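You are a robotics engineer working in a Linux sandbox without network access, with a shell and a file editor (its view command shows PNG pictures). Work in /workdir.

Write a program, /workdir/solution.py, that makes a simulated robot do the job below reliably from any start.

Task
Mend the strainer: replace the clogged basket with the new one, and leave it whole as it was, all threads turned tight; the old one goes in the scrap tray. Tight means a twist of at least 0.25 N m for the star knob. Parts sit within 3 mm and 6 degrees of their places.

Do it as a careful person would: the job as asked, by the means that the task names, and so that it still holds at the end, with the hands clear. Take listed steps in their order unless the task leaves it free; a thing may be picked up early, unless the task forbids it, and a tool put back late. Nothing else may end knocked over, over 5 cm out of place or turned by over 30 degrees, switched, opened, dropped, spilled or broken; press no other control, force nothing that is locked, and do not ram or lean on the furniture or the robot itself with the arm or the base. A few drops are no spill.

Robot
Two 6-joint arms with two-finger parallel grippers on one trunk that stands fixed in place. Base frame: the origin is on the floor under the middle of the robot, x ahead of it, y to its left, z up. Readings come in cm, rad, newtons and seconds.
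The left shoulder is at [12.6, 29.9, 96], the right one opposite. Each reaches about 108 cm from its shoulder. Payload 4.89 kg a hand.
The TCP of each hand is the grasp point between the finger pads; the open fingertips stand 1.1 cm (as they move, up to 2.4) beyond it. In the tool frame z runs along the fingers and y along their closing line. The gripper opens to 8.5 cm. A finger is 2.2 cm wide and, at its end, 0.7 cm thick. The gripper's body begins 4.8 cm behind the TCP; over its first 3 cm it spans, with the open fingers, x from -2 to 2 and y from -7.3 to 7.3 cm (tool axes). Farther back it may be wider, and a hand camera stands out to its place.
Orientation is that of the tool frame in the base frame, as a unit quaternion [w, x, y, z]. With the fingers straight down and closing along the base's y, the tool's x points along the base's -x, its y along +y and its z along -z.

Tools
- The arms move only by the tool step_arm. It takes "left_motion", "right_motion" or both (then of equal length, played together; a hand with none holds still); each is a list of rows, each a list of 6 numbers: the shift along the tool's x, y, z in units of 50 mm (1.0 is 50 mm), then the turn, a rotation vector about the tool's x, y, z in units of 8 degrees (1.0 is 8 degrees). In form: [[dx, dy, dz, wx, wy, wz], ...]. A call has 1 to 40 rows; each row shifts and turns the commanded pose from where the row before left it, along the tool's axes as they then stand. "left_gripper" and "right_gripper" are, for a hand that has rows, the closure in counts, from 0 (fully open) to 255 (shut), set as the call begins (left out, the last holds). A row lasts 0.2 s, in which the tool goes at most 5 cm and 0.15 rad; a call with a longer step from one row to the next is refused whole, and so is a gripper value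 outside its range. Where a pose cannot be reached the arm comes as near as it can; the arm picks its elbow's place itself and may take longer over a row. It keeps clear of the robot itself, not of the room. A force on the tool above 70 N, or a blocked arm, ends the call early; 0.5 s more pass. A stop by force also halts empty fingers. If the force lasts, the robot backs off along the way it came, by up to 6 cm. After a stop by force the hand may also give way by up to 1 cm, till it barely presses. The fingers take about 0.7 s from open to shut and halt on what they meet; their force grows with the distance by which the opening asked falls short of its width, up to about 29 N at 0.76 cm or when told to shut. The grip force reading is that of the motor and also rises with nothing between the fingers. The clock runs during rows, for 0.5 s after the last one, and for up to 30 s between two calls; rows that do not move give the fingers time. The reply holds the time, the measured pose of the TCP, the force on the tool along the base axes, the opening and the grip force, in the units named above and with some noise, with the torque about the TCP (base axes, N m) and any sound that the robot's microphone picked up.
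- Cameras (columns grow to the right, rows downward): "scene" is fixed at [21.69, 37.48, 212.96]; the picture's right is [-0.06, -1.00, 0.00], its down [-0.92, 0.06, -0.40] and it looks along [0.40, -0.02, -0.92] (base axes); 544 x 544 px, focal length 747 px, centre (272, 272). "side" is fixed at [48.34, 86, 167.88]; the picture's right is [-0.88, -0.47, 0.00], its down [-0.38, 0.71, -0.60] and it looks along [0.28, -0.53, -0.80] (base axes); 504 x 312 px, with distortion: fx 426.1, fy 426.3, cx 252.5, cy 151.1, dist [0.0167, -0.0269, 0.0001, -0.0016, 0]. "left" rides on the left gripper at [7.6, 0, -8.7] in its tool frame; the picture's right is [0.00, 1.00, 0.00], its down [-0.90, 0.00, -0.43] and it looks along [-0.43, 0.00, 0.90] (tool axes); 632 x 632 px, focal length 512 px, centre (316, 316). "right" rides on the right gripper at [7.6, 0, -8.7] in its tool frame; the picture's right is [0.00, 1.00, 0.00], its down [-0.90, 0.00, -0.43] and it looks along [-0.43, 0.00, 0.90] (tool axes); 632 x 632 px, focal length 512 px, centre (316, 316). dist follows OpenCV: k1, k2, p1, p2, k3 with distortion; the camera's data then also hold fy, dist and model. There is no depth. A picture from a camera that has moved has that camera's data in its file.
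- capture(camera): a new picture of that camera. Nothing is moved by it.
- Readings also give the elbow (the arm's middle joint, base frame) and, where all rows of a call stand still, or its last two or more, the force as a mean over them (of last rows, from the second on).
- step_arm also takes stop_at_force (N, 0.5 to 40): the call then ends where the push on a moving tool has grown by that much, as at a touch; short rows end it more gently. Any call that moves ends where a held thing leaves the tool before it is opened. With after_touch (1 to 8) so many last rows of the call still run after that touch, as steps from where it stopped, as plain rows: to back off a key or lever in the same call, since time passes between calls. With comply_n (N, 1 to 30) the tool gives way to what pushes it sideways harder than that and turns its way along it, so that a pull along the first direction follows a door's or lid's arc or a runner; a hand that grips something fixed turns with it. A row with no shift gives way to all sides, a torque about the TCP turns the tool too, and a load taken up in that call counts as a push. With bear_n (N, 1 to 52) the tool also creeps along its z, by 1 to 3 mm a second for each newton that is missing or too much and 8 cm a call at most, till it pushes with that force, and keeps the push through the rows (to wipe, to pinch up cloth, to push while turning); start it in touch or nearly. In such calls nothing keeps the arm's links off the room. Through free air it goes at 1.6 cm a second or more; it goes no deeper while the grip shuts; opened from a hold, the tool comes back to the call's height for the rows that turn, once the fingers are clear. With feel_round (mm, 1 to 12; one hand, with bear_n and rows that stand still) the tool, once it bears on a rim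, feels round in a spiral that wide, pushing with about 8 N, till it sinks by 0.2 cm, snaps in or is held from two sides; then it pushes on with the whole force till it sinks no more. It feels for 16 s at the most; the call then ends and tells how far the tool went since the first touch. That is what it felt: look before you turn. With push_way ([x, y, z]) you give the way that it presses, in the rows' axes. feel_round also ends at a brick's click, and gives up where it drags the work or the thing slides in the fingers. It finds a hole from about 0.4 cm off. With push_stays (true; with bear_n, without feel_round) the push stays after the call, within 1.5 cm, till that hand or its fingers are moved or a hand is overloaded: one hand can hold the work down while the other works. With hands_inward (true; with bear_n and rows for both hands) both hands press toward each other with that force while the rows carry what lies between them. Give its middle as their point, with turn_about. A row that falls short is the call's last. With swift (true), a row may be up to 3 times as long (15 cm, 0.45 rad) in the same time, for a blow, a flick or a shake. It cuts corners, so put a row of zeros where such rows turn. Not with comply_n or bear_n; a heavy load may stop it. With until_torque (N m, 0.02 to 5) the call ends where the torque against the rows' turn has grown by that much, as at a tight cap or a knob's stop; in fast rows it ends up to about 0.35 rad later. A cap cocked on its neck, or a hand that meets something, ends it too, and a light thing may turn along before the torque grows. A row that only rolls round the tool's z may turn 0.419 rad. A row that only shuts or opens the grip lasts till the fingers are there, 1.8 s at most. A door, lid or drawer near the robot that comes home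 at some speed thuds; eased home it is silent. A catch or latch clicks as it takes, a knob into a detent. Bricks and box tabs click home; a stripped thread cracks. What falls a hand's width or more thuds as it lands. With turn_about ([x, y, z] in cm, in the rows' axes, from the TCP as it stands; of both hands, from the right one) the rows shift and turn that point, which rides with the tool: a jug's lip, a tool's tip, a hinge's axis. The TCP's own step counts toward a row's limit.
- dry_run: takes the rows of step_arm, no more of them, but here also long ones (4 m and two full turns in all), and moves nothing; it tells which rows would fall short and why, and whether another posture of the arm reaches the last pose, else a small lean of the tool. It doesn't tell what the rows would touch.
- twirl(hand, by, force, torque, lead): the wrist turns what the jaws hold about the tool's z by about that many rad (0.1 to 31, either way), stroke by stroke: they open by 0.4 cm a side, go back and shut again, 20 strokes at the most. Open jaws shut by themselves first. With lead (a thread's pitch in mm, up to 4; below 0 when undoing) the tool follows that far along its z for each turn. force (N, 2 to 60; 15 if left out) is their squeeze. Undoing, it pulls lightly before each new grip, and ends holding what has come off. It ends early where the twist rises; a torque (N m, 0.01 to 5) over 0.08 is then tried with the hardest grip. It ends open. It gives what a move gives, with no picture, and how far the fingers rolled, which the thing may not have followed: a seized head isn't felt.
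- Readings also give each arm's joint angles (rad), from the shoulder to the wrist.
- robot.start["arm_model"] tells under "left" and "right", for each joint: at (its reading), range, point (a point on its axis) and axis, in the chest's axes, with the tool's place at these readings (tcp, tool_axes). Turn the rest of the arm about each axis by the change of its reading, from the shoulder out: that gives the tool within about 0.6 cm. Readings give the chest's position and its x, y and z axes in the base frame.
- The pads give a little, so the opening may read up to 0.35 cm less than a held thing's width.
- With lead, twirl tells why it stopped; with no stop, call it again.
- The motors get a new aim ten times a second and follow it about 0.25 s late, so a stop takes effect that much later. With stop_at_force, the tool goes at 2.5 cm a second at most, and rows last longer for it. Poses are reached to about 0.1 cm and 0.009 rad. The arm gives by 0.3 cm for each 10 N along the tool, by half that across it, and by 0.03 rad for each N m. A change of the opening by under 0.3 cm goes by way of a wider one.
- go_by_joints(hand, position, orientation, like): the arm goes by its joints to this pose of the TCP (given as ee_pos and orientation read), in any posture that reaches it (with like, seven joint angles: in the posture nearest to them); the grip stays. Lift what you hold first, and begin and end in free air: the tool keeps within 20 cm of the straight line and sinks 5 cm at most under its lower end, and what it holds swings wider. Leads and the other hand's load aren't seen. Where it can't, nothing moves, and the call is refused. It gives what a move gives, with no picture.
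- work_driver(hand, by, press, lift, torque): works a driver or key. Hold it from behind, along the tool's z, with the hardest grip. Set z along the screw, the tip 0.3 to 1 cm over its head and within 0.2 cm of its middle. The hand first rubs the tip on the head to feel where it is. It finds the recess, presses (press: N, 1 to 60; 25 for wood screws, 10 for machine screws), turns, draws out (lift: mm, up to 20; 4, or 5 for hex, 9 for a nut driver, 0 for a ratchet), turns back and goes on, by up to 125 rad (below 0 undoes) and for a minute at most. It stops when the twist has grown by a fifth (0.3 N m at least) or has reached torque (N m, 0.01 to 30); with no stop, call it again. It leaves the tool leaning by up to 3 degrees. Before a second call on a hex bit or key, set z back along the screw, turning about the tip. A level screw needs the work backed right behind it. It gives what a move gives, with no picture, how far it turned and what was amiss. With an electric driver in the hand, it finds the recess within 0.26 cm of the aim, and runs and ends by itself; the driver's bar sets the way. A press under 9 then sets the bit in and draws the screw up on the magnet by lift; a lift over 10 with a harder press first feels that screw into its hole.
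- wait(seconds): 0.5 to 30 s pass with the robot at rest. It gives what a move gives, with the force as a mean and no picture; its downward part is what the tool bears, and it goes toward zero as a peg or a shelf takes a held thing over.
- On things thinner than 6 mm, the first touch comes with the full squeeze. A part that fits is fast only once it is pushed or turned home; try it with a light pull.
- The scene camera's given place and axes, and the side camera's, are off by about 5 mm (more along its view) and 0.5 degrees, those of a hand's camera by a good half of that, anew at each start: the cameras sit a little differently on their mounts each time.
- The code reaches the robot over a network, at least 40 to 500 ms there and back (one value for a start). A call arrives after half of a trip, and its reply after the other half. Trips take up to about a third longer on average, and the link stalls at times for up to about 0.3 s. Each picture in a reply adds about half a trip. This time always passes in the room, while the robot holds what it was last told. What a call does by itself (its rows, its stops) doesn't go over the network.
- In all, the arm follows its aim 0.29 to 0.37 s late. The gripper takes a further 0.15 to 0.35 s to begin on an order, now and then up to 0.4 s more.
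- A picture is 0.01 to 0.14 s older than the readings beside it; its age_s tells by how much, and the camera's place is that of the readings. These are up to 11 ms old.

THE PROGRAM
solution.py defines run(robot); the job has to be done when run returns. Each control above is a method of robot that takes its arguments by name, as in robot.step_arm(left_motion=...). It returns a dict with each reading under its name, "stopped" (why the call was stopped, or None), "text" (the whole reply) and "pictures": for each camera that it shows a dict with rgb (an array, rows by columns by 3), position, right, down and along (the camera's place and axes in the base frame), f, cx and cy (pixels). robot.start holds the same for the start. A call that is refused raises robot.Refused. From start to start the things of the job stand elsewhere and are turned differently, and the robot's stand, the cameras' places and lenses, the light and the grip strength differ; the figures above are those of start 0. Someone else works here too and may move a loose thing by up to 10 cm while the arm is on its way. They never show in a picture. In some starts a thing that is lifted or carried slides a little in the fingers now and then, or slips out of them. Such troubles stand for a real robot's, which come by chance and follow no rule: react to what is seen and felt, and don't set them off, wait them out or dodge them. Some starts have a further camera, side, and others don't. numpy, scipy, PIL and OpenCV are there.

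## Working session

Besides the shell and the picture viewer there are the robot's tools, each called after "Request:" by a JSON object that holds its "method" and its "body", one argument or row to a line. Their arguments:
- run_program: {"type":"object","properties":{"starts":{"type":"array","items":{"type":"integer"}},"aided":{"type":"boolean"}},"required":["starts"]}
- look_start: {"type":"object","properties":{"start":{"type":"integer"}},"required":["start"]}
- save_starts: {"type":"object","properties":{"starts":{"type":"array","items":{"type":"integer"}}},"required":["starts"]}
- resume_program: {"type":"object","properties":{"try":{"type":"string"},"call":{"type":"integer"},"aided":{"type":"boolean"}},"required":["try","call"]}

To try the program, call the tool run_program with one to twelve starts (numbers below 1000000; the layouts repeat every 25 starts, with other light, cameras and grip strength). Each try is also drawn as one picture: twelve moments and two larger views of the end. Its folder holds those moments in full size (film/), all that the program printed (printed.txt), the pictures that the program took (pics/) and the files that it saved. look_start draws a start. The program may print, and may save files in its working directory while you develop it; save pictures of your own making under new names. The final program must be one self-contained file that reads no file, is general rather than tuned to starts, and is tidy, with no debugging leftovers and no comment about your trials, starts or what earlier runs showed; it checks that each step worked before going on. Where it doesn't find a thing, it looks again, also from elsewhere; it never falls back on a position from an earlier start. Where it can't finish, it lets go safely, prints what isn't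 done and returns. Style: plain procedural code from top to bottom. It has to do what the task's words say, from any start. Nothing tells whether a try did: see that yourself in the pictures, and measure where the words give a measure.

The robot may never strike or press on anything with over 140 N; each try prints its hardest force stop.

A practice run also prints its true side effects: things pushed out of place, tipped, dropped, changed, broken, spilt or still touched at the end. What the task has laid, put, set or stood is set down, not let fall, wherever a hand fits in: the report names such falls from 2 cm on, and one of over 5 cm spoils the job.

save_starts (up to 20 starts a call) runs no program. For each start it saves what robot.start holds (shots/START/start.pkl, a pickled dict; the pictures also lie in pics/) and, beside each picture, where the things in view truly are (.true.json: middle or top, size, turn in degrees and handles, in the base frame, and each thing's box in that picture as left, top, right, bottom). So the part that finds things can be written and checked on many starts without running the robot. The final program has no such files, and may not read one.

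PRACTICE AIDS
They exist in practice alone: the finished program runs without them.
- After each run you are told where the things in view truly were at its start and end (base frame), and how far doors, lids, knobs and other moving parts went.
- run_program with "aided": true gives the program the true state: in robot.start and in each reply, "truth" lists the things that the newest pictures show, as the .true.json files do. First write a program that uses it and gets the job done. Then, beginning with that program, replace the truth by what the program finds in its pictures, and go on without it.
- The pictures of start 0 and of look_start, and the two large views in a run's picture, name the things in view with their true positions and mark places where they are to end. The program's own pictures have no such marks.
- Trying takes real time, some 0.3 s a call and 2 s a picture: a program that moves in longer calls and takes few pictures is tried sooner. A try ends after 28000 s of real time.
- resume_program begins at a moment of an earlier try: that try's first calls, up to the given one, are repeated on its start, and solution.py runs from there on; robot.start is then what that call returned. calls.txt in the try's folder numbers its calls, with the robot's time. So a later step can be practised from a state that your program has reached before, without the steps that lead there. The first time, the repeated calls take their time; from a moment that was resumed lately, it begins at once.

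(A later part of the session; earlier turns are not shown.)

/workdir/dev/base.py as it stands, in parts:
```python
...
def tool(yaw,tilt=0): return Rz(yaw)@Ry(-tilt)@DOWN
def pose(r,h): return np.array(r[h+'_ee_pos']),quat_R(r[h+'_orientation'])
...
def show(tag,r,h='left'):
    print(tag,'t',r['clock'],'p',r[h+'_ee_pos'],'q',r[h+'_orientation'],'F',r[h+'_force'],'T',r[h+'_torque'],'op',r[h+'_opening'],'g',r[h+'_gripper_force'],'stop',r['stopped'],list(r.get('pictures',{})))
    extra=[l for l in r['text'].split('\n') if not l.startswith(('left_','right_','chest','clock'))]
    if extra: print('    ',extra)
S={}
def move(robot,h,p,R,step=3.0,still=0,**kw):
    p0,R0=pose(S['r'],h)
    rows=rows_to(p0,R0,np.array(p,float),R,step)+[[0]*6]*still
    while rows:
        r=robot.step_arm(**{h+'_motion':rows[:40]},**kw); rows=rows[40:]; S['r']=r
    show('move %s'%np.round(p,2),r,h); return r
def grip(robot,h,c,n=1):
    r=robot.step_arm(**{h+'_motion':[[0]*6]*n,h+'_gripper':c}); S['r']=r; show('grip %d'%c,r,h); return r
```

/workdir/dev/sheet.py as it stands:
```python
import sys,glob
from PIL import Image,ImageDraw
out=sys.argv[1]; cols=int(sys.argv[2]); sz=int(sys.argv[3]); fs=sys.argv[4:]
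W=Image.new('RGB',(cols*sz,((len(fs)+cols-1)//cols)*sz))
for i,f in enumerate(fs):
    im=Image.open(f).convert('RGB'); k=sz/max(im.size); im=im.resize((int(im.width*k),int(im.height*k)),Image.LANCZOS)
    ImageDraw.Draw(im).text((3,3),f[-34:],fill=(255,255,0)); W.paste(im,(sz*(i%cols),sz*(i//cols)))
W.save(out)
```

View /tmp/s.png

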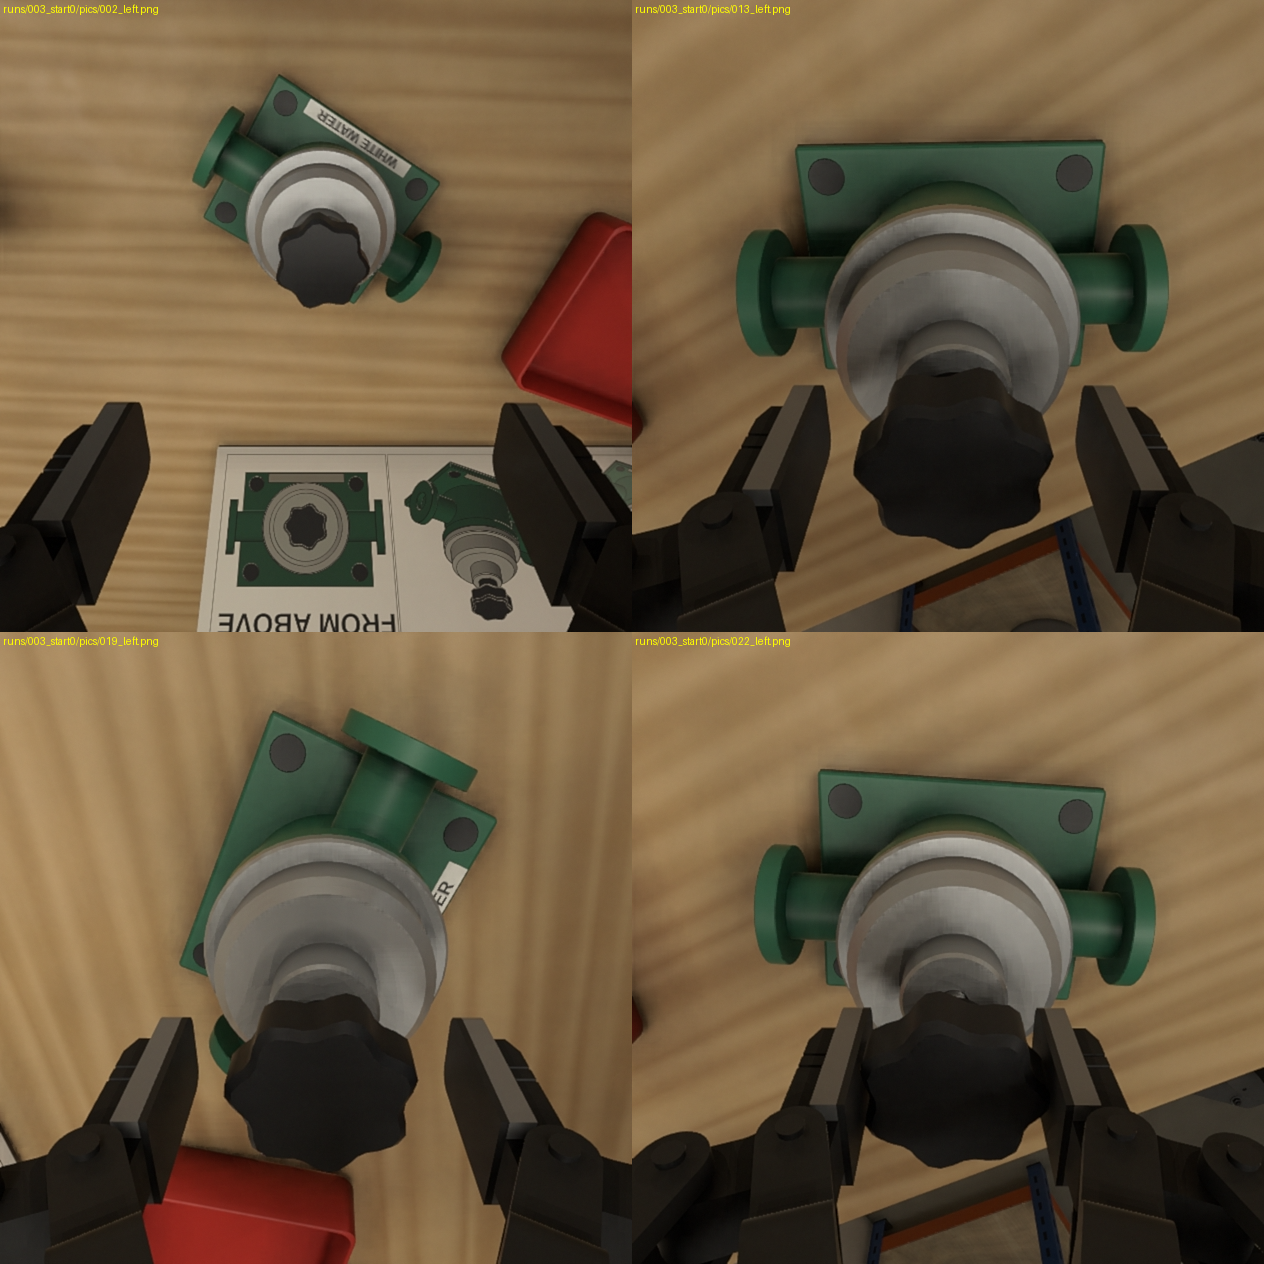

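```bash
cd /workdir; cat >> dev/base.py <<'E'
def truth(r): 
    return {t['name']:t for t in r['truth']}
def cap(robot,c):
    r=robot.capture(camera=c); print('cap',c,r['taken'],[(t['name'],t.get('centre'),t.get('size'),t.get('foot_top_z'),t.get('tilt')) for t in r.get('truth',[])]); return r
E
cat dev/base.py > solution.py; cat >> solution.py <<'E'
def run(robot):
    S['r']=robot.wait(seconds=0.5)
    h='left'; c=np.array([75.2,34.2])
    p,R=pose(S['r'],h)
    move(robot,h,p+[0,0,6],R,step=1)
    move(robot,h,[*c,95],tool(0))
    # right camera, looking level toward +y
    move(robot,'right',[62,5,100],tool(60,30))
    move(robot,'right',[66,17,82],tool(60,60))
    cap(robot,'right'); cap(robot,'left')
    move(robot,'right',[66,17,92],tool(60,70))
    cap(robot,'right')
    move(robot,h,[62,42,95],tool(0))
    move(robot,h,[62,42,78],tool(0))
    move(robot,h,[62,42,75],tool(0),step=0.2,stop_at_force=4)
    grip(robot,h,0)
    move(robot,h,[62,42,90],tool(0)); cap(robot,'left')
    move(robot,h,[*c,95],tool(0)); cap(robot,'left')
    move(robot,'right',[66,17,82],tool(60,60)); cap(robot,'right')
    move(robot,h,[*c,88],tool(0)); cap(robot,'left')
    move(robot,h,[*c,84.0],tool(0),step=1); 
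    grip(robot,h,255); cap(robot,'left'); cap(robot,'right')
    move(robot,h,[*c,93.0],tool(0),step=0.5); cap(robot,'left'); cap(robot,'right')
    move(robot,'right',[66,17,90],tool(60,75)); cap(robot,'right')
E
```

```text
(no output)
```

Request:
{"method": "resume_program", "body": {
  "try": "003_start0",
  "call": 16,
  "aided": true
}}

```text
start 0: the program ran to its end; ended at 277 s after 30 calls; force stops 0; side effects: ps lid is still touched; picture: runs/004_start0/film.png
truly, at the start (base frame, cm): strainer housing middle [75.2, 34.2, 79.8], turned -122.0 degrees; basket middle [74.8, 9.6, 77.4], turned -27.0 degrees; strainer lid middle [75.2, 34.2, 82.1], turned -122.0 degrees; star knob middle [75.2, 34.2, 86.0], turned -122.0 degrees; scrap top [84.8, 58.3, 74.4], turned -111.0 degrees
truly, at the end (base frame, cm): strainer housing middle [75.2, 34.2, 79.8], turned -122.0 degrees; basket middle [74.8, 9.6, 77.4], turned -27.0 degrees; strainer lid middle [75.2, 34.2, 82.1], turned -120.0 degrees; star knob middle [61.9, 42.1, 75.4], turned -116.0 degrees; scrap top [84.8, 58.3, 74.4], turned -111.0 degrees; scrap tray middle [84.8, 58.3, 76.0], turned -111.0 degrees; leaflet middle [105.8, 46.6, 87.3], turned -90.0 degrees
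], 0), ('basket', [74.8, 9.6, 77.4], [5.3, 5.3, 6.9], [74.0, 80.9], 0), ('strainer lid', [75.3, 34.2, 82.1], [8.2, 8.2, 4.8], [79.7, 84.5], 0), ('star knob', [61.9, 42.1, 75.4], [4.3, 4.3, 2.9], [74.0, 76.9], 0), ('scrap', None, [16.4, 12.4], None, None), ('scrap tray', [84.8, 58.3, 76.0], [17.0, 13.0, 4.0], [74.0, 78.0], 0), ('leaflet', [105.8, 46.6, 87.3], [42.0, 19.3, 26.5], [74.0, 100.5], 0)]
move [75.2 34.2 93. ] t 273.2 p [75.25, 34.21, 85.41] q [0.001, 0.001, 1.0, 0.0] F [-2.3, -1.3, 4.3] T [0.01, -0.02, -0.03] op 3.08 g 28.7 stop stopped in row 5 (left hand): the held thing left the tool; the commanded pose is now the measured one []
     ["left joints allow a turn about the tool's z of: [2.967, -3.142]", 'stopped in row 5 (left hand): the held thing left the tool; the commanded pose is now the measured one']
cap left  [('strainer housing', [75.2, 34.2, 79.8], [15.0, 10.4, 11.7], [74.0, 85.7], 0), ('basket', [74.8, 9.6, 77.4], [5.3, 5.3, 6.9], [74.0, 80.9], 0), ('strainer lid', [75.2, 34.2, 82.1], [8.2, 8.2, 4.8], [79.7, 84.5], 0), ('star knob', [61.9, 42.1, 75.4], [4.3, 4.3, 2.9], [74.0, 76.9], 0), ('scrap', None, [16.4, 12.4], None, None), ('scrap tray', [84.8, 58.3, 76.0], [17.0, 13.0, 4.0], [74.0, 78.0], 0), ('leaflet', [105.8, 46.6, 87.3], [42.0, 19.3, 26.5], [74.0, 100.5], 0)]
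cap right  [('strainer housing', [75.2, 34.2, 79.8], [15.0, 10.4, 11.7], [74.0, 85.7], 0), ('basket', [74.8, 9.6, 77.4], [5.3, 5.3, 6.9], [74.0, 80.9], 0), ('strainer lid', [75.2, 34.2, 82.1], [8.2, 8.2, 4.8], [79.7, 84.5], 0), ('star knob', [61.9, 42.1, 75.4], [4.3, 4.3, 2.9], [74.0, 76.9], 0), ('scrap', None, [16.4, 12.4], None, None), ('scrap tray', [84.8, 58.3, 76.0], [17.0, 13.0, 4.0], [74.0, 78.0], 0), ('leaflet', [105.8, 46.6, 87.3], [42.0, 19.3, 26.5], [74.0, 100.5], 0)]
move [66 17 90] t 276.0 p [65.92, 17.01, 90.04] q [0.526, -0.397, 0.689, 0.302] F [0.0, 0.7, 0.0] T [0.0, 0.05, -0.05] op 8.52 g 0.0 stop None []
     ["right joints allow a turn about the tool's z of: [3.142, -2.793]"]
cap right  [('strainer housing', [75.2, 34.2, 79.8], [15.0, 10.4, 11.7], [74.0, 85.7], 0), ('basket', [74.8, 9.6, 77.4], [5.3, 5.3, 6.9], [74.0, 80.9], 0), ('strainer lid', [75.2, 34.2, 82.1], [8.2, 8.2, 4.8], [79.7, 84.5], 0), ('star knob', [61.9, 42.1, 75.4], [4.3, 4.3, 2.9], [74.0, 76.9], 0), ('scrap', None, [16.4, 12.4], None, None), ('scrap tray', [84.8, 58.3, 76.0], [17.0, 13.0, 4.0], [74.0, 78.0], 0), ('leaflet', [105.8, 46.6, 87.3], [42.0, 19.3, 26.5], [74.0, 100.5], 0)]
```

```bash
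cd /workdir/runs/004_start0; cat calls.txt | tail -32 | tr '\n' ';'; grep -v 'joints allow' printed.txt | cut -c1-220; ls pics/*.png; python3 ../../dev/sheet.py /tmp/s.png 3 632 pics/*right.png; python3 ../../dev/sheet.py /tmp/s2.png 3 632 pics/*left.png
```

```text
15 227.0 s twirl;16 227.4 s capture;17 229.0 s wait;18 231.2 s step_arm;19 236.5 s step_arm;20 239.3 s step_arm;21 241.9 s step_arm;22 242.3 s capture;23 242.9 s capture;24 244.9 s step_arm;25 245.4 s capture;26 248.1 s step_arm;27 250.4 s step_arm;28 253.2 s step_arm;29 255.1 s step_arm;30 257.1 s step_arm;31 257.7 s capture;32 260.2 s step_arm;33 260.6 s capture;34 262.8 s step_arm;35 263.3 s capture;36 265.2 s step_arm;37 265.6 s capture;38 267.6 s step_arm;39 270.2 s step_arm;40 270.6 s capture;41 271.2 s capture;42 273.2 s step_arm;43 273.6 s capture;44 274.2 s capture;45 276.0 s step_arm;46 276.6 s capture;move [75.13 34.22 94.4 ] t 231.2 p [75.1, 34.22, 94.39] q [-0.003, 0.97, -0.243, 0.014] F [-0.4, 0.5, -0.8] T [0.0, 0.01, -0.04] op 4.31 g 28.4 stop None []
move [75.2 34.2 95. ] t 236.5 p [75.18, 34.25, 95.0] q [0.003, 0.0, 1.0, 0.0] F [0.1, 0.4, -0.2] T [0.02, 0.01, 0.0] op 4.31 g 27.7 stop None []
move [ 62   5 100] t 239.3 p [62.05, 4.98, 99.99] q [0.226, -0.484, 0.835, 0.128] F [-0.1, 0.2, 1.1] T [0.01, 0.01, -0.02] op 8.52 g 0.0 stop None []
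move [66 17 82] t 241.9 p [65.88, 17.0, 82.06] q [0.43, -0.434, 0.751, 0.249] F [0.2, 0.1, 0.2] T [-0.02, -0.01, -0.01] op 8.52 g 0.1 stop None []
cap right  [('strainer housing', [75.2, 34.2, 79.8], [15.0, 10.4, 11.7], [74.0, 85.7], 0), ('basket', [74.8, 9.6, 77.4], [5.3, 5.3, 6.9], [74.0, 80.9], 0), ('strainer lid', [75.2, 34.2, 82.1], [8.2, 8.2, 4.8], [79.7, 84.
cap left  [('strainer housing', [75.2, 34.2, 79.8], [15.0, 10.4, 11.7], [74.0, 85.7], 0), ('basket', [74.8, 9.6, 77.4], [5.3, 5.3, 6.9], [74.0, 80.9], 0), ('strainer lid', [75.2, 34.2, 82.1], [8.2, 8.2, 4.8], [79.7, 84.5
move [66 17 92] t 244.9 p [65.97, 16.94, 91.96] q [0.498, -0.407, 0.71, 0.288] F [0.1, -0.6, -0.2] T [-0.03, 0.04, -0.02] op 8.52 g 0.1 stop None []
cap right  [('strainer housing', [75.2, 34.2, 79.8], [15.0, 10.4, 11.7], [74.0, 85.7], 0), ('basket', [74.8, 9.6, 77.4], [5.3, 5.3, 6.9], [74.0, 80.9], 0), ('strainer lid', [75.2, 34.2, 82.1], [8.2, 8.2, 4.8], [79.7, 84.
move [62 42 95] t 248.1 p [62.07, 41.98, 95.08] q [-0.003, 0.0, 1.0, -0.001] F [0.4, 0.2, -1.4] T [-0.04, -0.01, 0.03] op 4.31 g 27.2 stop None []
move [62 42 78] t 250.4 p [62.1, 42.04, 77.97] q [0.001, -0.001, 1.0, 0.001] F [-0.6, 1.1, -0.6] T [0.01, 0.02, -0.05] op 4.31 g 28.3 stop None []
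move [62 42 75] t 253.2 p [61.96, 42.06, 76.56] q [0.001, -0.001, 1.0, 0.001] F [1.1, 1.0, 0.5] T [-0.01, -0.03, 0.0] op 4.31 g 28.0 stop stopped in row 9 (left hand): the force on the tool changed by as much as was aske
grip 0 t 255.1 p [61.96, 42.06, 76.56] q [0.001, 0.0, 1.0, 0.001] F [0.8, -0.1, 0.6] T [-0.02, -0.02, 0.01] op 8.53 g 0.1 stop None []
move [62 42 90] t 257.1 p [61.94, 41.98, 89.99] q [0.002, -0.001, 1.0, 0.001] F [-0.6, -0.1, -0.7] T [0.0, 0.0, 0.02] op 8.53 g 0.1 stop None []
cap left  [('strainer housing', [75.2, 34.2, 79.8], [15.0, 10.4, 11.7], [74.0, 85.7], 0), ('basket', [74.8, 9.6, 77.4], [5.3, 5.3, 6.9], [74.0, 80.9], 0), ('strainer lid', [75.2, 34.2, 82.1], [8.2, 8.2, 4.8], [79.7, 84.5
move [75.2 34.2 95. ] t 260.2 p [75.24, 34.15, 94.95] q [-0.002, -0.001, 1.0, -0.002] F [-0.2, -0.9, -0.6] T [-0.01, 0.02, 0.01] op 8.53 g 0.0 stop None []
cap left  [('strainer housing', [75.2, 34.2, 79.8], [15.0, 10.4, 11.7], [74.0, 85.7], 0), ('basket', [74.8, 9.6, 77.4], [5.3, 5.3, 6.9], [74.0, 80.9], 0), ('strainer lid', [75.2, 34.2, 82.1], [8.2, 8.2, 4.8], [79.7, 84.5
move [66 17 82] t 262.8 p [65.92, 17.0, 82.0] q [0.431, -0.432, 0.751, 0.25] F [-0.7, -0.4, 0.9] T [0.0, -0.01, 0.0] op 8.52 g 0.0 stop None []
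cap right  [('strainer housing', [75.2, 34.2, 79.8], [15.0, 10.4, 11.7], [74.0, 85.7], 0), ('basket', [74.8, 9.6, 77.4], [5.3, 5.3, 6.9], [74.0, 80.9], 0), ('strainer lid', [75.2, 34.2, 82.1], [8.2, 8.2, 4.8], [79.7, 84.
move [75.2 34.2 88. ] t 265.2 p [75.1, 34.2, 87.99] q [-0.003, 0.003, 1.0, 0.002] F [0.1, 0.2, 0.6] T [-0.03, -0.01, 0.01] op 8.53 g 0.0 stop None []
cap left  [('strainer housing', [75.2, 34.2, 79.8], [15.0, 10.4, 11.7], [74.0, 85.7], 0), ('basket', [74.8, 9.6, 77.4], [5.3, 5.3, 6.9], [74.0, 80.9], 0), ('strainer lid', [75.2, 34.2, 82.1], [8.2, 8.2, 4.8], [79.7, 84.5
move [75.2 34.2 84. ] t 267.6 p [75.37, 34.23, 84.0] q [0.001, -0.002, 1.0, -0.003] F [0.3, 0.8, 1.2] T [0.03, 0.02, 0.0] op 8.53 g 0.0 stop None []
grip 255 t 270.2 p [75.44, 34.22, 84.7] q [0.003, 0.0, 1.0, -0.002] F [0.3, 0.6, 14.4] T [-0.09, 0.02, -0.04] op 6.05 g 27.9 stop None []
cap left  [('strainer housing', [75.2, 34.2, 79.8], [15.0, 10.4, 11.7], [74.0, 85.7], 0), ('basket', [74.8, 9.6, 77.4], [5.3, 5.3, 6.9], [74.0, 80.9], 0), ('strainer lid', [75.3, 34.2, 82.1], [8.2, 8.2, 4.8], [79.7, 84.5
cap right  [('strainer housing', [75.2, 34.2, 79.8], [15.0, 10.4, 11.7], [74.0, 85.7], 0), ('basket', [74.8, 9.6, 77.4], [5.3, 5.3, 6.9], [74.0, 80.9], 0), ('strainer lid', [75.3, 34.2, 82.1], [8.2, 8.2, 4.8], [79.7, 84.
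move [75.2 34.2 93. ] t 273.2 p [75.25, 34.21, 85.41] q [0.001, 0.001, 1.0, 0.0] F [-2.3, -1.3, 4.3] T [0.01, -0.02, -0.03] op 3.08 g 28.7 stop stopped in row 5 (left hand): the held thing left the tool; the commanded po
cap left  [('strainer housing', [75.2, 34.2, 79.8], [15.0, 10.4, 11.7], [74.0, 85.7], 0), ('basket', [74.8, 9.6, 77.4], [5.3, 5.3, 6.9], [74.0, 80.9], 0), ('strainer lid', [75.2, 34.2, 82.1], [8.2, 8.2, 4.8], [79.7, 84.5
cap right  [('strainer housing', [75.2, 34.2, 79.8], [15.0, 10.4, 11.7], [74.0, 85.7], 0), ('basket', [74.8, 9.6, 77.4], [5.3, 5.3, 6.9], [74.0, 80.9], 0), ('strainer lid', [75.2, 34.2, 82.1], [8.2, 8.2, 4.8], [79.7, 84.
move [66 17 90] t 276.0 p [65.92, 17.01, 90.04] q [0.526, -0.397, 0.689, 0.302] F [0.0, 0.7, 0.0] T [0.0, 0.05, -0.05] op 8.52 g 0.0 stop None []
cap right  [('strainer housing', [75.2, 34.2, 79.8], [15.0, 10.4, 11.7], [74.0, 85.7], 0), ('basket', [74.8, 9.6, 77.4], [5.3, 5.3, 6.9], [74.0, 80.9], 0), ('strainer lid', [75.2, 34.2, 82.1], [8.2, 8.2, 4.8], [79.7, 84.
pics/023_left.png
pics/030_right.png
pics/031_left.png
pics/033_right.png
pics/040_left.png
pics/042_left.png
pics/044_right.png
pics/046_left.png
pics/050_left.png
pics/051_right.png
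pics/053_left.png
pics/054_right.png
pics/056_right.png
```

View /tmp/s.png

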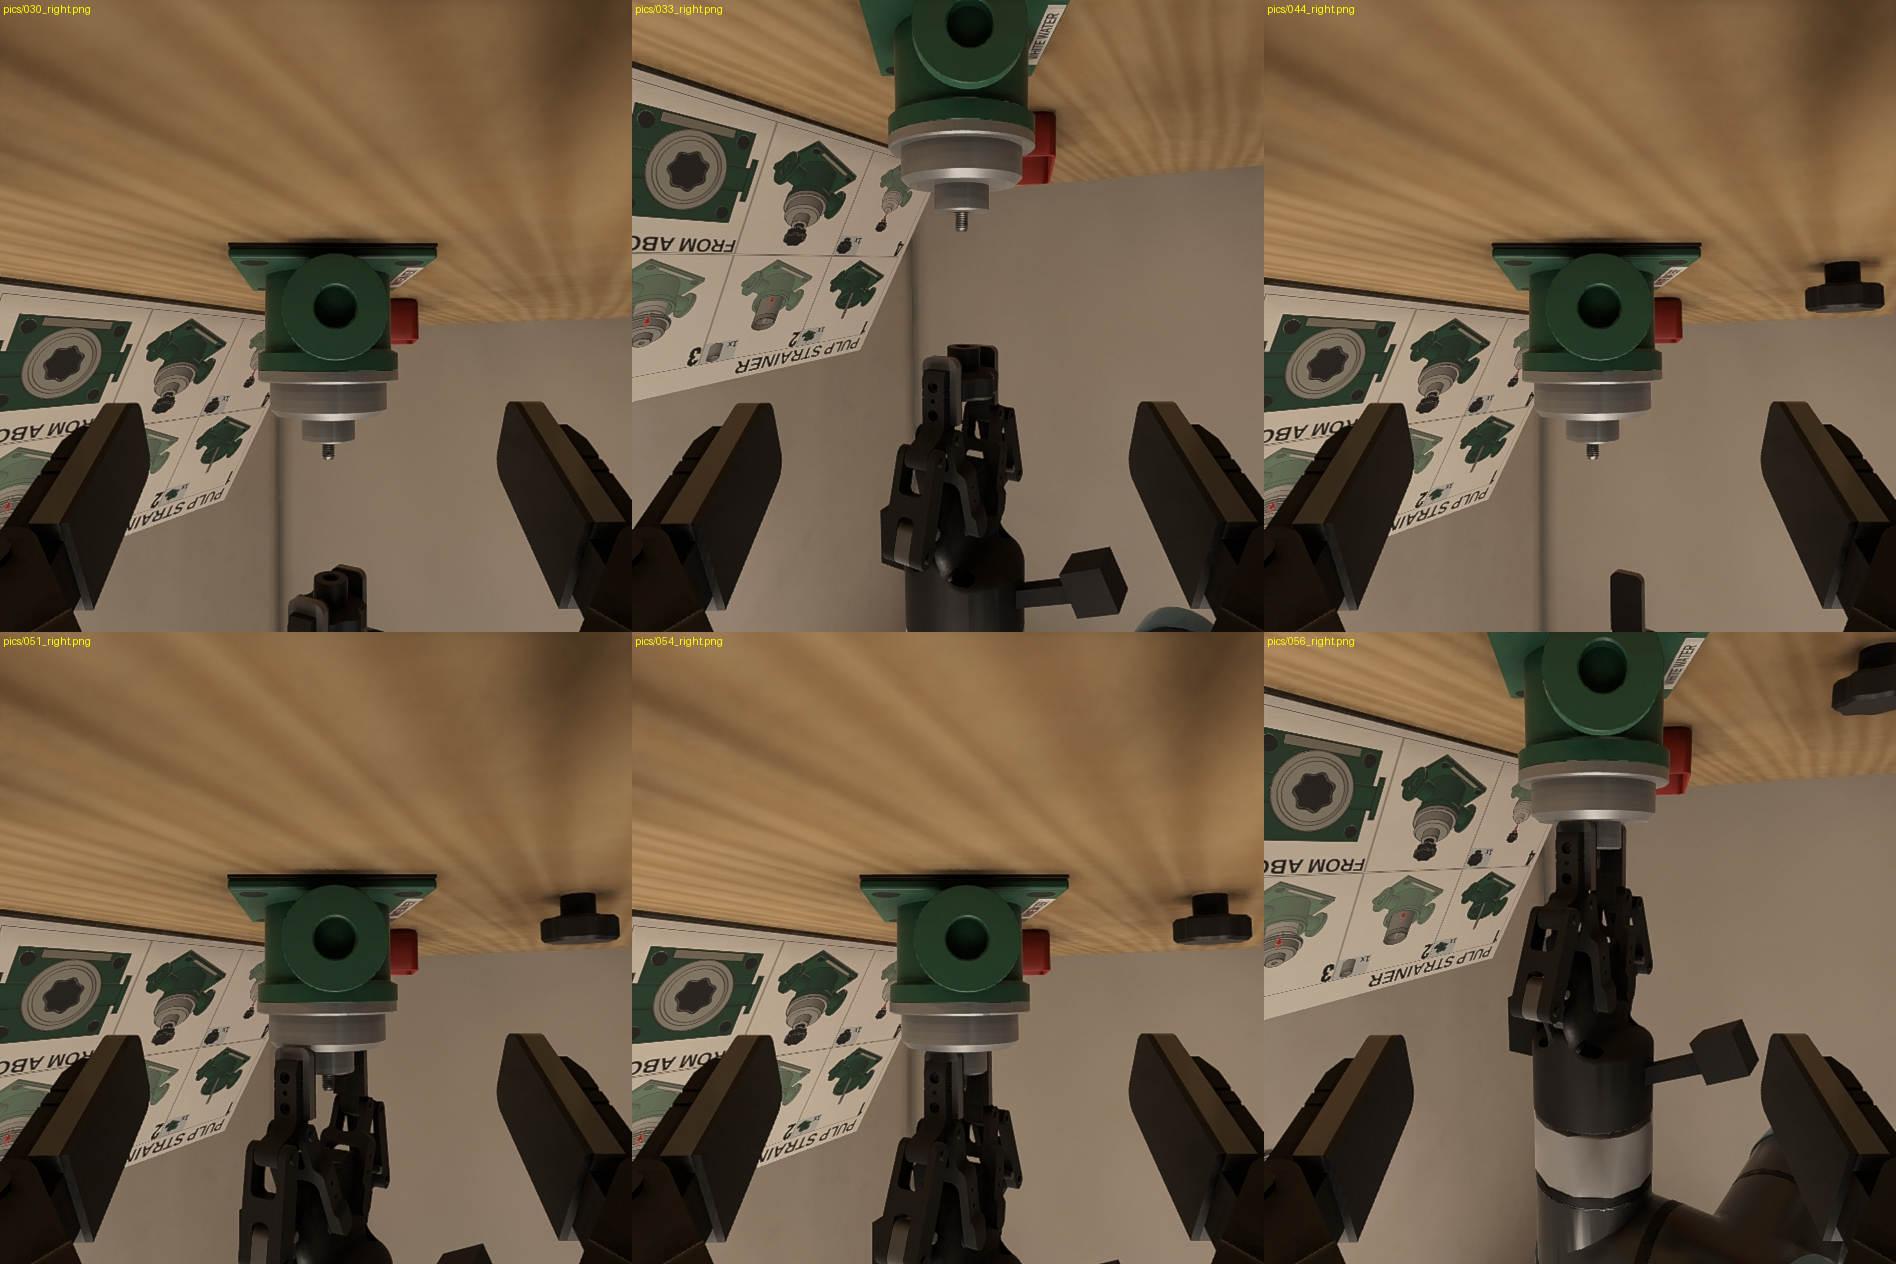

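View /tmp/s2.png

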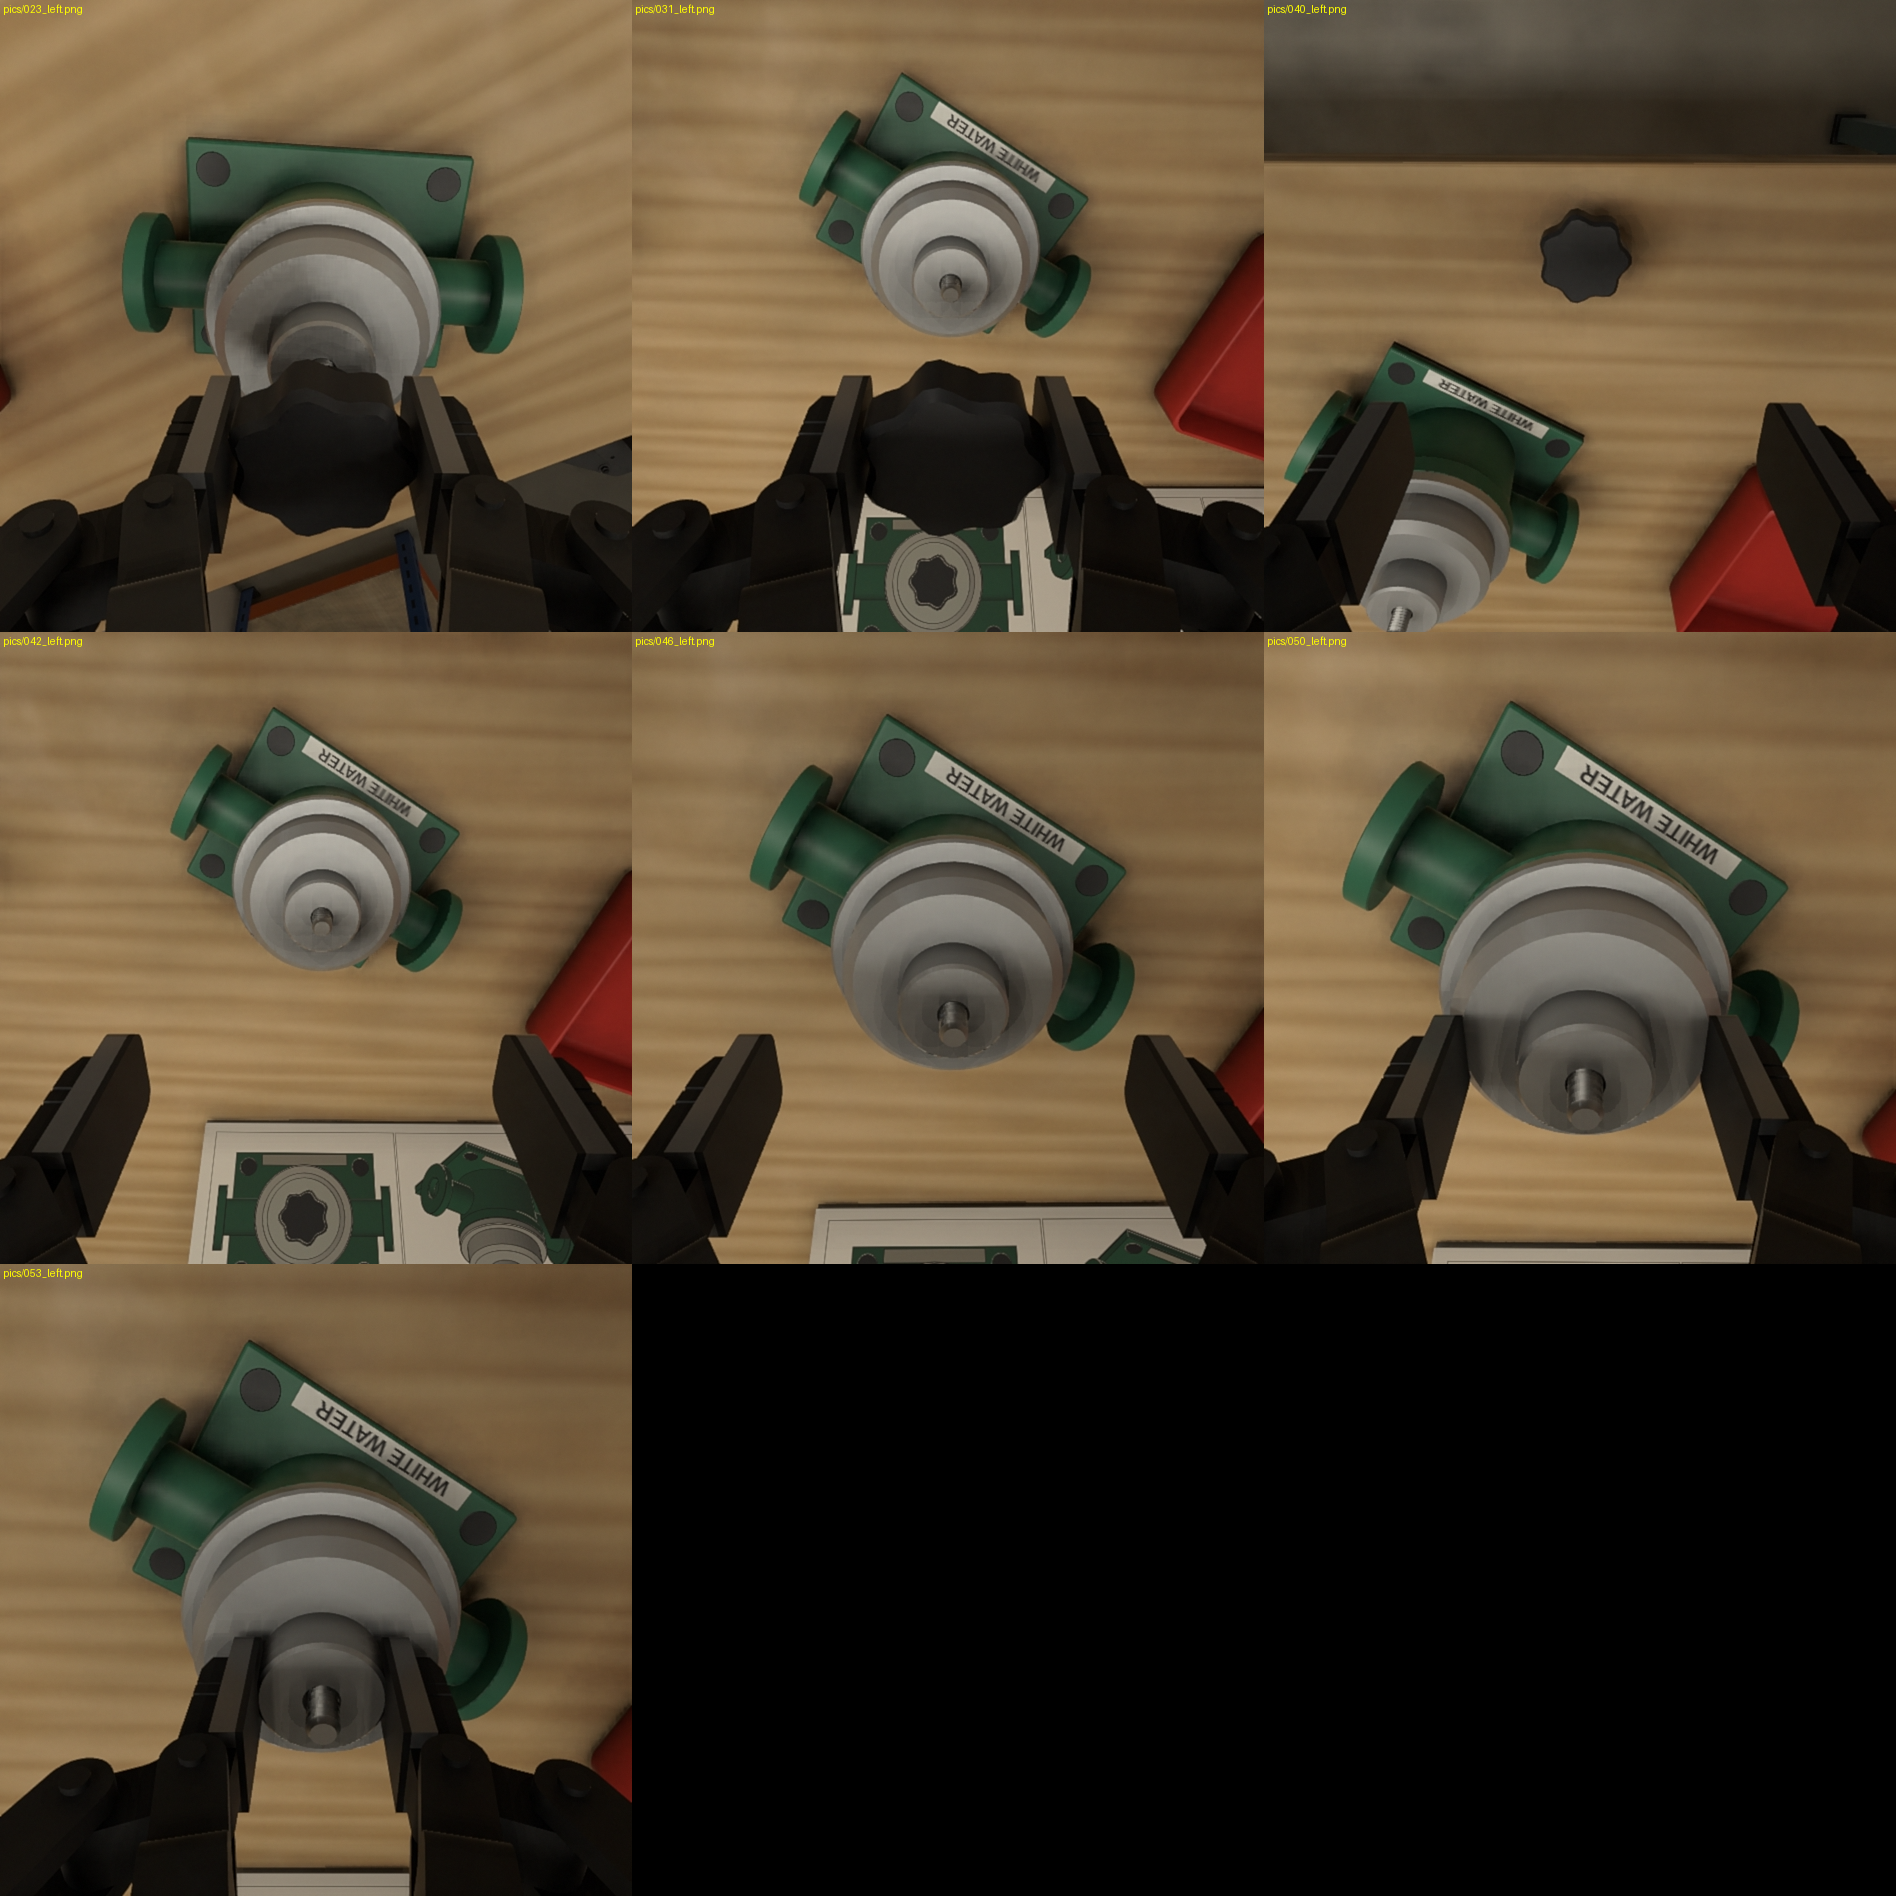

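```bash
cd /workdir; sed -i "s/\[(t\['name'\],t.get('centre'),t.get('size'),t.get('foot_top_z'),t.get('tilt')) for t in r.get('truth',\[\])\]/[(t['name'],t.get('centre'),t.get('foot_top_z'),t.get('tilt')) for t in r.get('truth',[]) if t['name'] not in ('leaflet','scrap','scrap tray','strainer housing')]/; s/if not l.startswith(('left_','right_','chest','clock'))/if not l.startswith(('left','right','chest','clock','stopped'))/" dev/base.py
cat dev/base.py > solution.py; cat >> solution.py <<'E'
def run(robot):
    S['r']=robot.wait(seconds=0.5)
    h='left'; c=np.array([75.2,34.2])
    move(robot,h,[*c,93.0],tool(0),step=0.5); cap(robot,'left'); 
    move(robot,'right',[66,17,87],tool(60,75)); cap(robot,'right')
    move(robot,h,[*c,98.0],tool(0),step=1); cap(robot,'right')
    move(robot,h,[61,54,95],tool(0))
    move(robot,h,[61,54,81],tool(0))
    move(robot,h,[61,54,78],tool(0),step=0.2,stop_at_force=4)
    grip(robot,h,120)
    move(robot,h,[61,54,92],tool(0),left_gripper=0); cap(robot,'left')
    move(robot,h,[*c,95],tool(0)); cap(robot,'left')
    move(robot,'right',[66,17,82],tool(60,60)); cap(robot,'right')
    move(robot,h,[*c,88],tool(0)); cap(robot,'left')
    move(robot,h,[c[0]+5,c[1],92],tool(0)); cap(robot,'left')
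E
```

```text
(no output)
```

Request:
{"method": "resume_program", "body": {
  "try": "004_start0",
  "call": 46,
  "aided": true
}}

```text
start 0: the program ran to its end; ended at 311 s after 21 calls; force stops 0; side effects: none; picture: runs/005_start0/film.png
truly, at the start (base frame, cm): strainer housing middle [75.2, 34.2, 79.8], turned -122.0 degrees; basket middle [74.8, 9.6, 77.4], turned -27.0 degrees; strainer lid middle [75.2, 34.2, 82.1], turned -122.0 degrees; star knob middle [75.2, 34.2, 86.0], turned -122.0 degrees; scrap top [84.8, 58.3, 74.4], turned -111.0 degrees
truly, at the end (base frame, cm): strainer housing middle [75.2, 34.2, 79.8], turned -122.0 degrees; basket middle [74.8, 9.6, 77.4], turned -27.0 degrees; strainer lid middle [61.0, 54.0, 76.4], turned -120.0 degrees; star knob middle [61.9, 42.1, 75.4], turned -116.0 degrees; clogged basket middle [75.2, 34.2, 78.7], turned -122.0 degrees; scrap top [84.8, 58.3, 74.4], turned -111.0 degrees; leaflet middle [105.8, 46.6, 87.3], turned -90.0 degrees; scrap tray middle [84.8, 58.3, 76.0], turned -111.0 degrees
1.9] T [0.02, 0.02, -0.03] op 3.07 g 28.4 stop None []
move [61 54 81] t 293.2 p [61.0, 53.97, 81.05] q [0.0, 0.001, 1.0, -0.001] F [-0.4, -0.7, -0.6] T [-0.01, -0.03, 0.01] op 3.07 g 29.0 stop None []
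move [61 54 78] t 296.1 p [61.03, 53.96, 79.67] q [-0.001, 0.001, 1.0, -0.001] F [-1.1, -0.1, -2.3] T [0.02, 0.02, -0.05] op 3.07 g 28.9 stop stopped in row 10 (left hand): the force on the tool changed by as much as was asked; the commanded pose now lies on the row's line, as far along as the tool got []
grip 120 t 297.9 p [61.04, 53.96, 79.66] q [-0.001, 0.001, 1.0, -0.001] F [0.3, 0.1, 0.7] T [0.0, 0.02, -0.05] op 4.58 g 0.0 stop None []
move [61 54 92] t 300.0 p [61.0, 53.96, 92.07] q [0.0, -0.003, 1.0, 0.0] F [-0.4, 0.0, 0.2] T [0.0, -0.02, -0.02] op 8.54 g 0.1 stop None []
cap left  [('basket', [74.8, 9.6, 77.4], [74.0, 80.9], 0), ('strainer lid', [61.0, 54.0, 76.4], [74.0, 78.8], 0), ('star knob', [61.9, 42.1, 75.4], [74.0, 76.9], 0), ('clogged basket', [75.2, 34.2, 78.7], [75.3, 82.2], 0)]
move [75.2 34.2 95. ] t 303.7 p [75.16, 34.15, 95.02] q [-0.001, 0.0, 1.0, 0.001] F [0.0, -0.3, 0.5] T [0.03, 0.0, -0.01] op 8.54 g 0.0 stop None []
cap left  [('basket', [74.8, 9.6, 77.4], [74.0, 80.9], 0), ('strainer lid', [61.0, 54.0, 76.4], [74.0, 78.8], 0), ('star knob', [61.9, 42.1, 75.4], [74.0, 76.9], 0), ('clogged basket', [75.2, 34.2, 78.7], [75.3, 82.2], 0)]
move [66 17 82] t 305.8 p [66.01, 17.01, 81.98] q [0.433, -0.432, 0.751, 0.25] F [-0.1, -0.2, -0.1] T [-0.02, 0.04, -0.02] op 8.52 g 0.1 stop None []
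cap right  [('basket', [74.8, 9.6, 77.4], [74.0, 80.9], 0), ('strainer lid', [61.0, 54.0, 76.4], [74.0, 78.8], 0), ('star knob', [61.9, 42.1, 75.4], [74.0, 76.9], 0), ('clogged basket', [75.2, 34.2, 78.7], [75.3, 82.2], 0)]
move [75.2 34.2 88. ] t 308.0 p [75.24, 34.31, 87.89] q [0.002, 0.0, 1.0, 0.0] F [-0.2, 0.7, 0.4] T [-0.03, 0.02, -0.01] op 8.54 g 0.0 stop None []
cap left  [('basket', [74.8, 9.6, 77.4], [74.0, 80.9], 0), ('strainer lid', [61.0, 54.0, 76.4], [74.0, 78.8], 0), ('star knob', [61.9, 42.1, 75.4], [74.0, 76.9], 0), ('clogged basket', [75.2, 34.2, 78.7], [75.3, 82.2], 0)]
move [80.2 34.2 92. ] t 310.2 p [80.21, 34.13, 92.05] q [0.002, 0.0, 1.0, 0.001] F [-0.7, -1.3, -0.1] T [0.03, 0.0, 0.01] op 8.54 g 0.1 stop None []
cap left  [('basket', [74.8, 9.6, 77.4], [74.0, 80.9], 0), ('strainer lid', [61.0, 54.0, 76.4], [74.0, 78.8], 0), ('star knob', [61.9, 42.1, 75.4], [74.0, 76.9], 0), ('clogged basket', [75.2, 34.2, 78.7], [75.3, 82.2], 0)]
```

```bash
cd /workdir/runs/005_start0; tail -1 calls.txt; cut -c1-400 printed.txt;  python3 ../../dev/sheet.py /tmp/s.png 3 632 pics/*.png
```

```text
67 310.6 s capture
move [75.2 34.2 93. ] t 282.6 p [75.24, 34.29, 92.93] q [0.001, 0.0, 1.0, 0.0] F [0.8, -1.2, -1.4] T [0.0, 0.01, 0.01] op 3.07 g 28.9 stop None []
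cap left  [('basket', [74.8, 9.6, 77.4], [74.0, 80.9], 0), ('strainer lid', [75.2, 34.3, 89.7], [87.3, 92.1], 0), ('star knob', [61.9, 42.1, 75.4], [74.0, 76.9], 0), ('clogged basket', [75.2, 34.2, 78.7], [75.3, 82.2], 0)]
move [66 17 87] t 284.8 p [66.06, 16.99, 86.97] q [0.526, -0.398, 0.687, 0.305] F [0.5, -0.5, 0.8] T [0.01, 0.0, 0.01] op 8.52 g 0.0 stop None []
cap right  [('basket', [74.8, 9.6, 77.4], [74.0, 80.9], 0), ('strainer lid', [75.2, 34.3, 89.7], [87.3, 92.1], 0), ('star knob', [61.9, 42.1, 75.4], [74.0, 76.9], 0), ('clogged basket', [75.2, 34.2, 78.7], [75.3, 82.2], 0)]
move [75.2 34.2 98. ] t 287.7 p [75.15, 34.18, 97.98] q [-0.004, 0.0, 1.0, 0.0] F [-0.7, -0.3, -1.9] T [-0.01, 0.02, 0.03] op 3.07 g 29.0 stop None []
cap right  [('basket', [74.8, 9.6, 77.4], [74.0, 80.9], 0), ('strainer lid', [75.1, 34.2, 94.8], [92.3, 97.2], 0), ('star knob', [61.9, 42.1, 75.4], [74.0, 76.9], 0), ('clogged basket', [75.2, 34.2, 78.7], [75.3, 82.2], 0)]
move [61 54 95] t 291.2 p [60.99, 53.98, 94.95] q [0.003, 0.001, 1.0, 0.001] F [0.0, -0.4, -1.9] T [0.02, 0.02, -0.03] op 3.07 g 28.4 stop None []
move [61 54 81] t 293.2 p [61.0, 53.97, 81.05] q [0.0, 0.001, 1.0, -0.001] F [-0.4, -0.7, -0.6] T [-0.01, -0.03, 0.01] op 3.07 g 29.0 stop None []
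move [61 54 78] t 296.1 p [61.03, 53.96, 79.67] q [-0.001, 0.001, 1.0, -0.001] F [-1.1, -0.1, -2.3] T [0.02, 0.02, -0.05] op 3.07 g 28.9 stop stopped in row 10 (left hand): the force on the tool changed by as much as was asked; the commanded pose now lies on the row's line, as far along as the tool got []
grip 120 t 297.9 p [61.04, 53.96, 79.66] q [-0.001, 0.001, 1.0, -0.001] F [0.3, 0.1, 0.7] T [0.0, 0.02, -0.05] op 4.58 g 0.0 stop None []
move [61 54 92] t 300.0 p [61.0, 53.96, 92.07] q [0.0, -0.003, 1.0, 0.0] F [-0.4, 0.0, 0.2] T [0.0, -0.02, -0.02] op 8.54 g 0.1 stop None []
cap left  [('basket', [74.8, 9.6, 77.4], [74.0, 80.9], 0), ('strainer lid', [61.0, 54.0, 76.4], [74.0, 78.8], 0), ('star knob', [61.9, 42.1, 75.4], [74.0, 76.9], 0), ('clogged basket', [75.2, 34.2, 78.7], [75.3, 82.2], 0)]
move [75.2 34.2 95. ] t 303.7 p [75.16, 34.15, 95.02] q [-0.001, 0.0, 1.0, 0.001] F [0.0, -0.3, 0.5] T [0.03, 0.0, -0.01] op 8.54 g 0.0 stop None []
cap left  [('basket', [74.8, 9.6, 77.4], [74.0, 80.9], 0), ('strainer lid', [61.0, 54.0, 76.4], [74.0, 78.8], 0), ('star knob', [61.9, 42.1, 75.4], [74.0, 76.9], 0), ('clogged basket', [75.2, 34.2, 78.7], [75.3, 82.2], 0)]
move [66 17 82] t 305.8 p [66.01, 17.01, 81.98] q [0.433, -0.432, 0.751, 0.25] F [-0.1, -0.2, -0.1] T [-0.02, 0.04, -0.02] op 8.52 g 0.1 stop None []
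cap right  [('basket', [74.8, 9.6, 77.4], [74.0, 80.9], 0), ('strainer lid', [61.0, 54.0, 76.4], [74.0, 78.8], 0), ('star knob', [61.9, 42.1, 75.4], [74.0, 76.9], 0), ('clogged basket', [75.2, 34.2, 78.7], [75.3, 82.2], 0)]
move [75.2 34.2 88. ] t 308.0 p [75.24, 34.31, 87.89] q [0.002, 0.0, 1.0, 0.0] F [-0.2, 0.7, 0.4] T [-0.03, 0.02, -0.01] op 8.54 g 0.0 stop None []
cap left  [('basket', [74.8, 9.6, 77.4], [74.0, 80.9], 0), ('strainer lid', [61.0, 54.0, 76.4], [74.0, 78.8], 0), ('star knob', [61.9, 42.1, 75.4], [74.0, 76.9], 0), ('clogged basket', [75.2, 34.2, 78.7], [75.3, 82.2], 0)]
move [80.2 34.2 92. ] t 310.2 p [80.21, 34.13, 92.05] q [0.002, 0.0, 1.0, 0.001] F [-0.7, -1.3, -0.1] T [0.03, 0.0, 0.01] op 8.54 g 0.1 stop None []
cap left  [('basket', [74.8, 9.6, 77.4], [74.0, 80.9], 0), ('strainer lid', [61.0, 54.0, 76.4], [74.0, 78.8], 0), ('star knob', [61.9, 42.1, 75.4], [74.0, 76.9], 0), ('clogged basket', [75.2, 34.2, 78.7], [75.3, 82.2], 0)]
```

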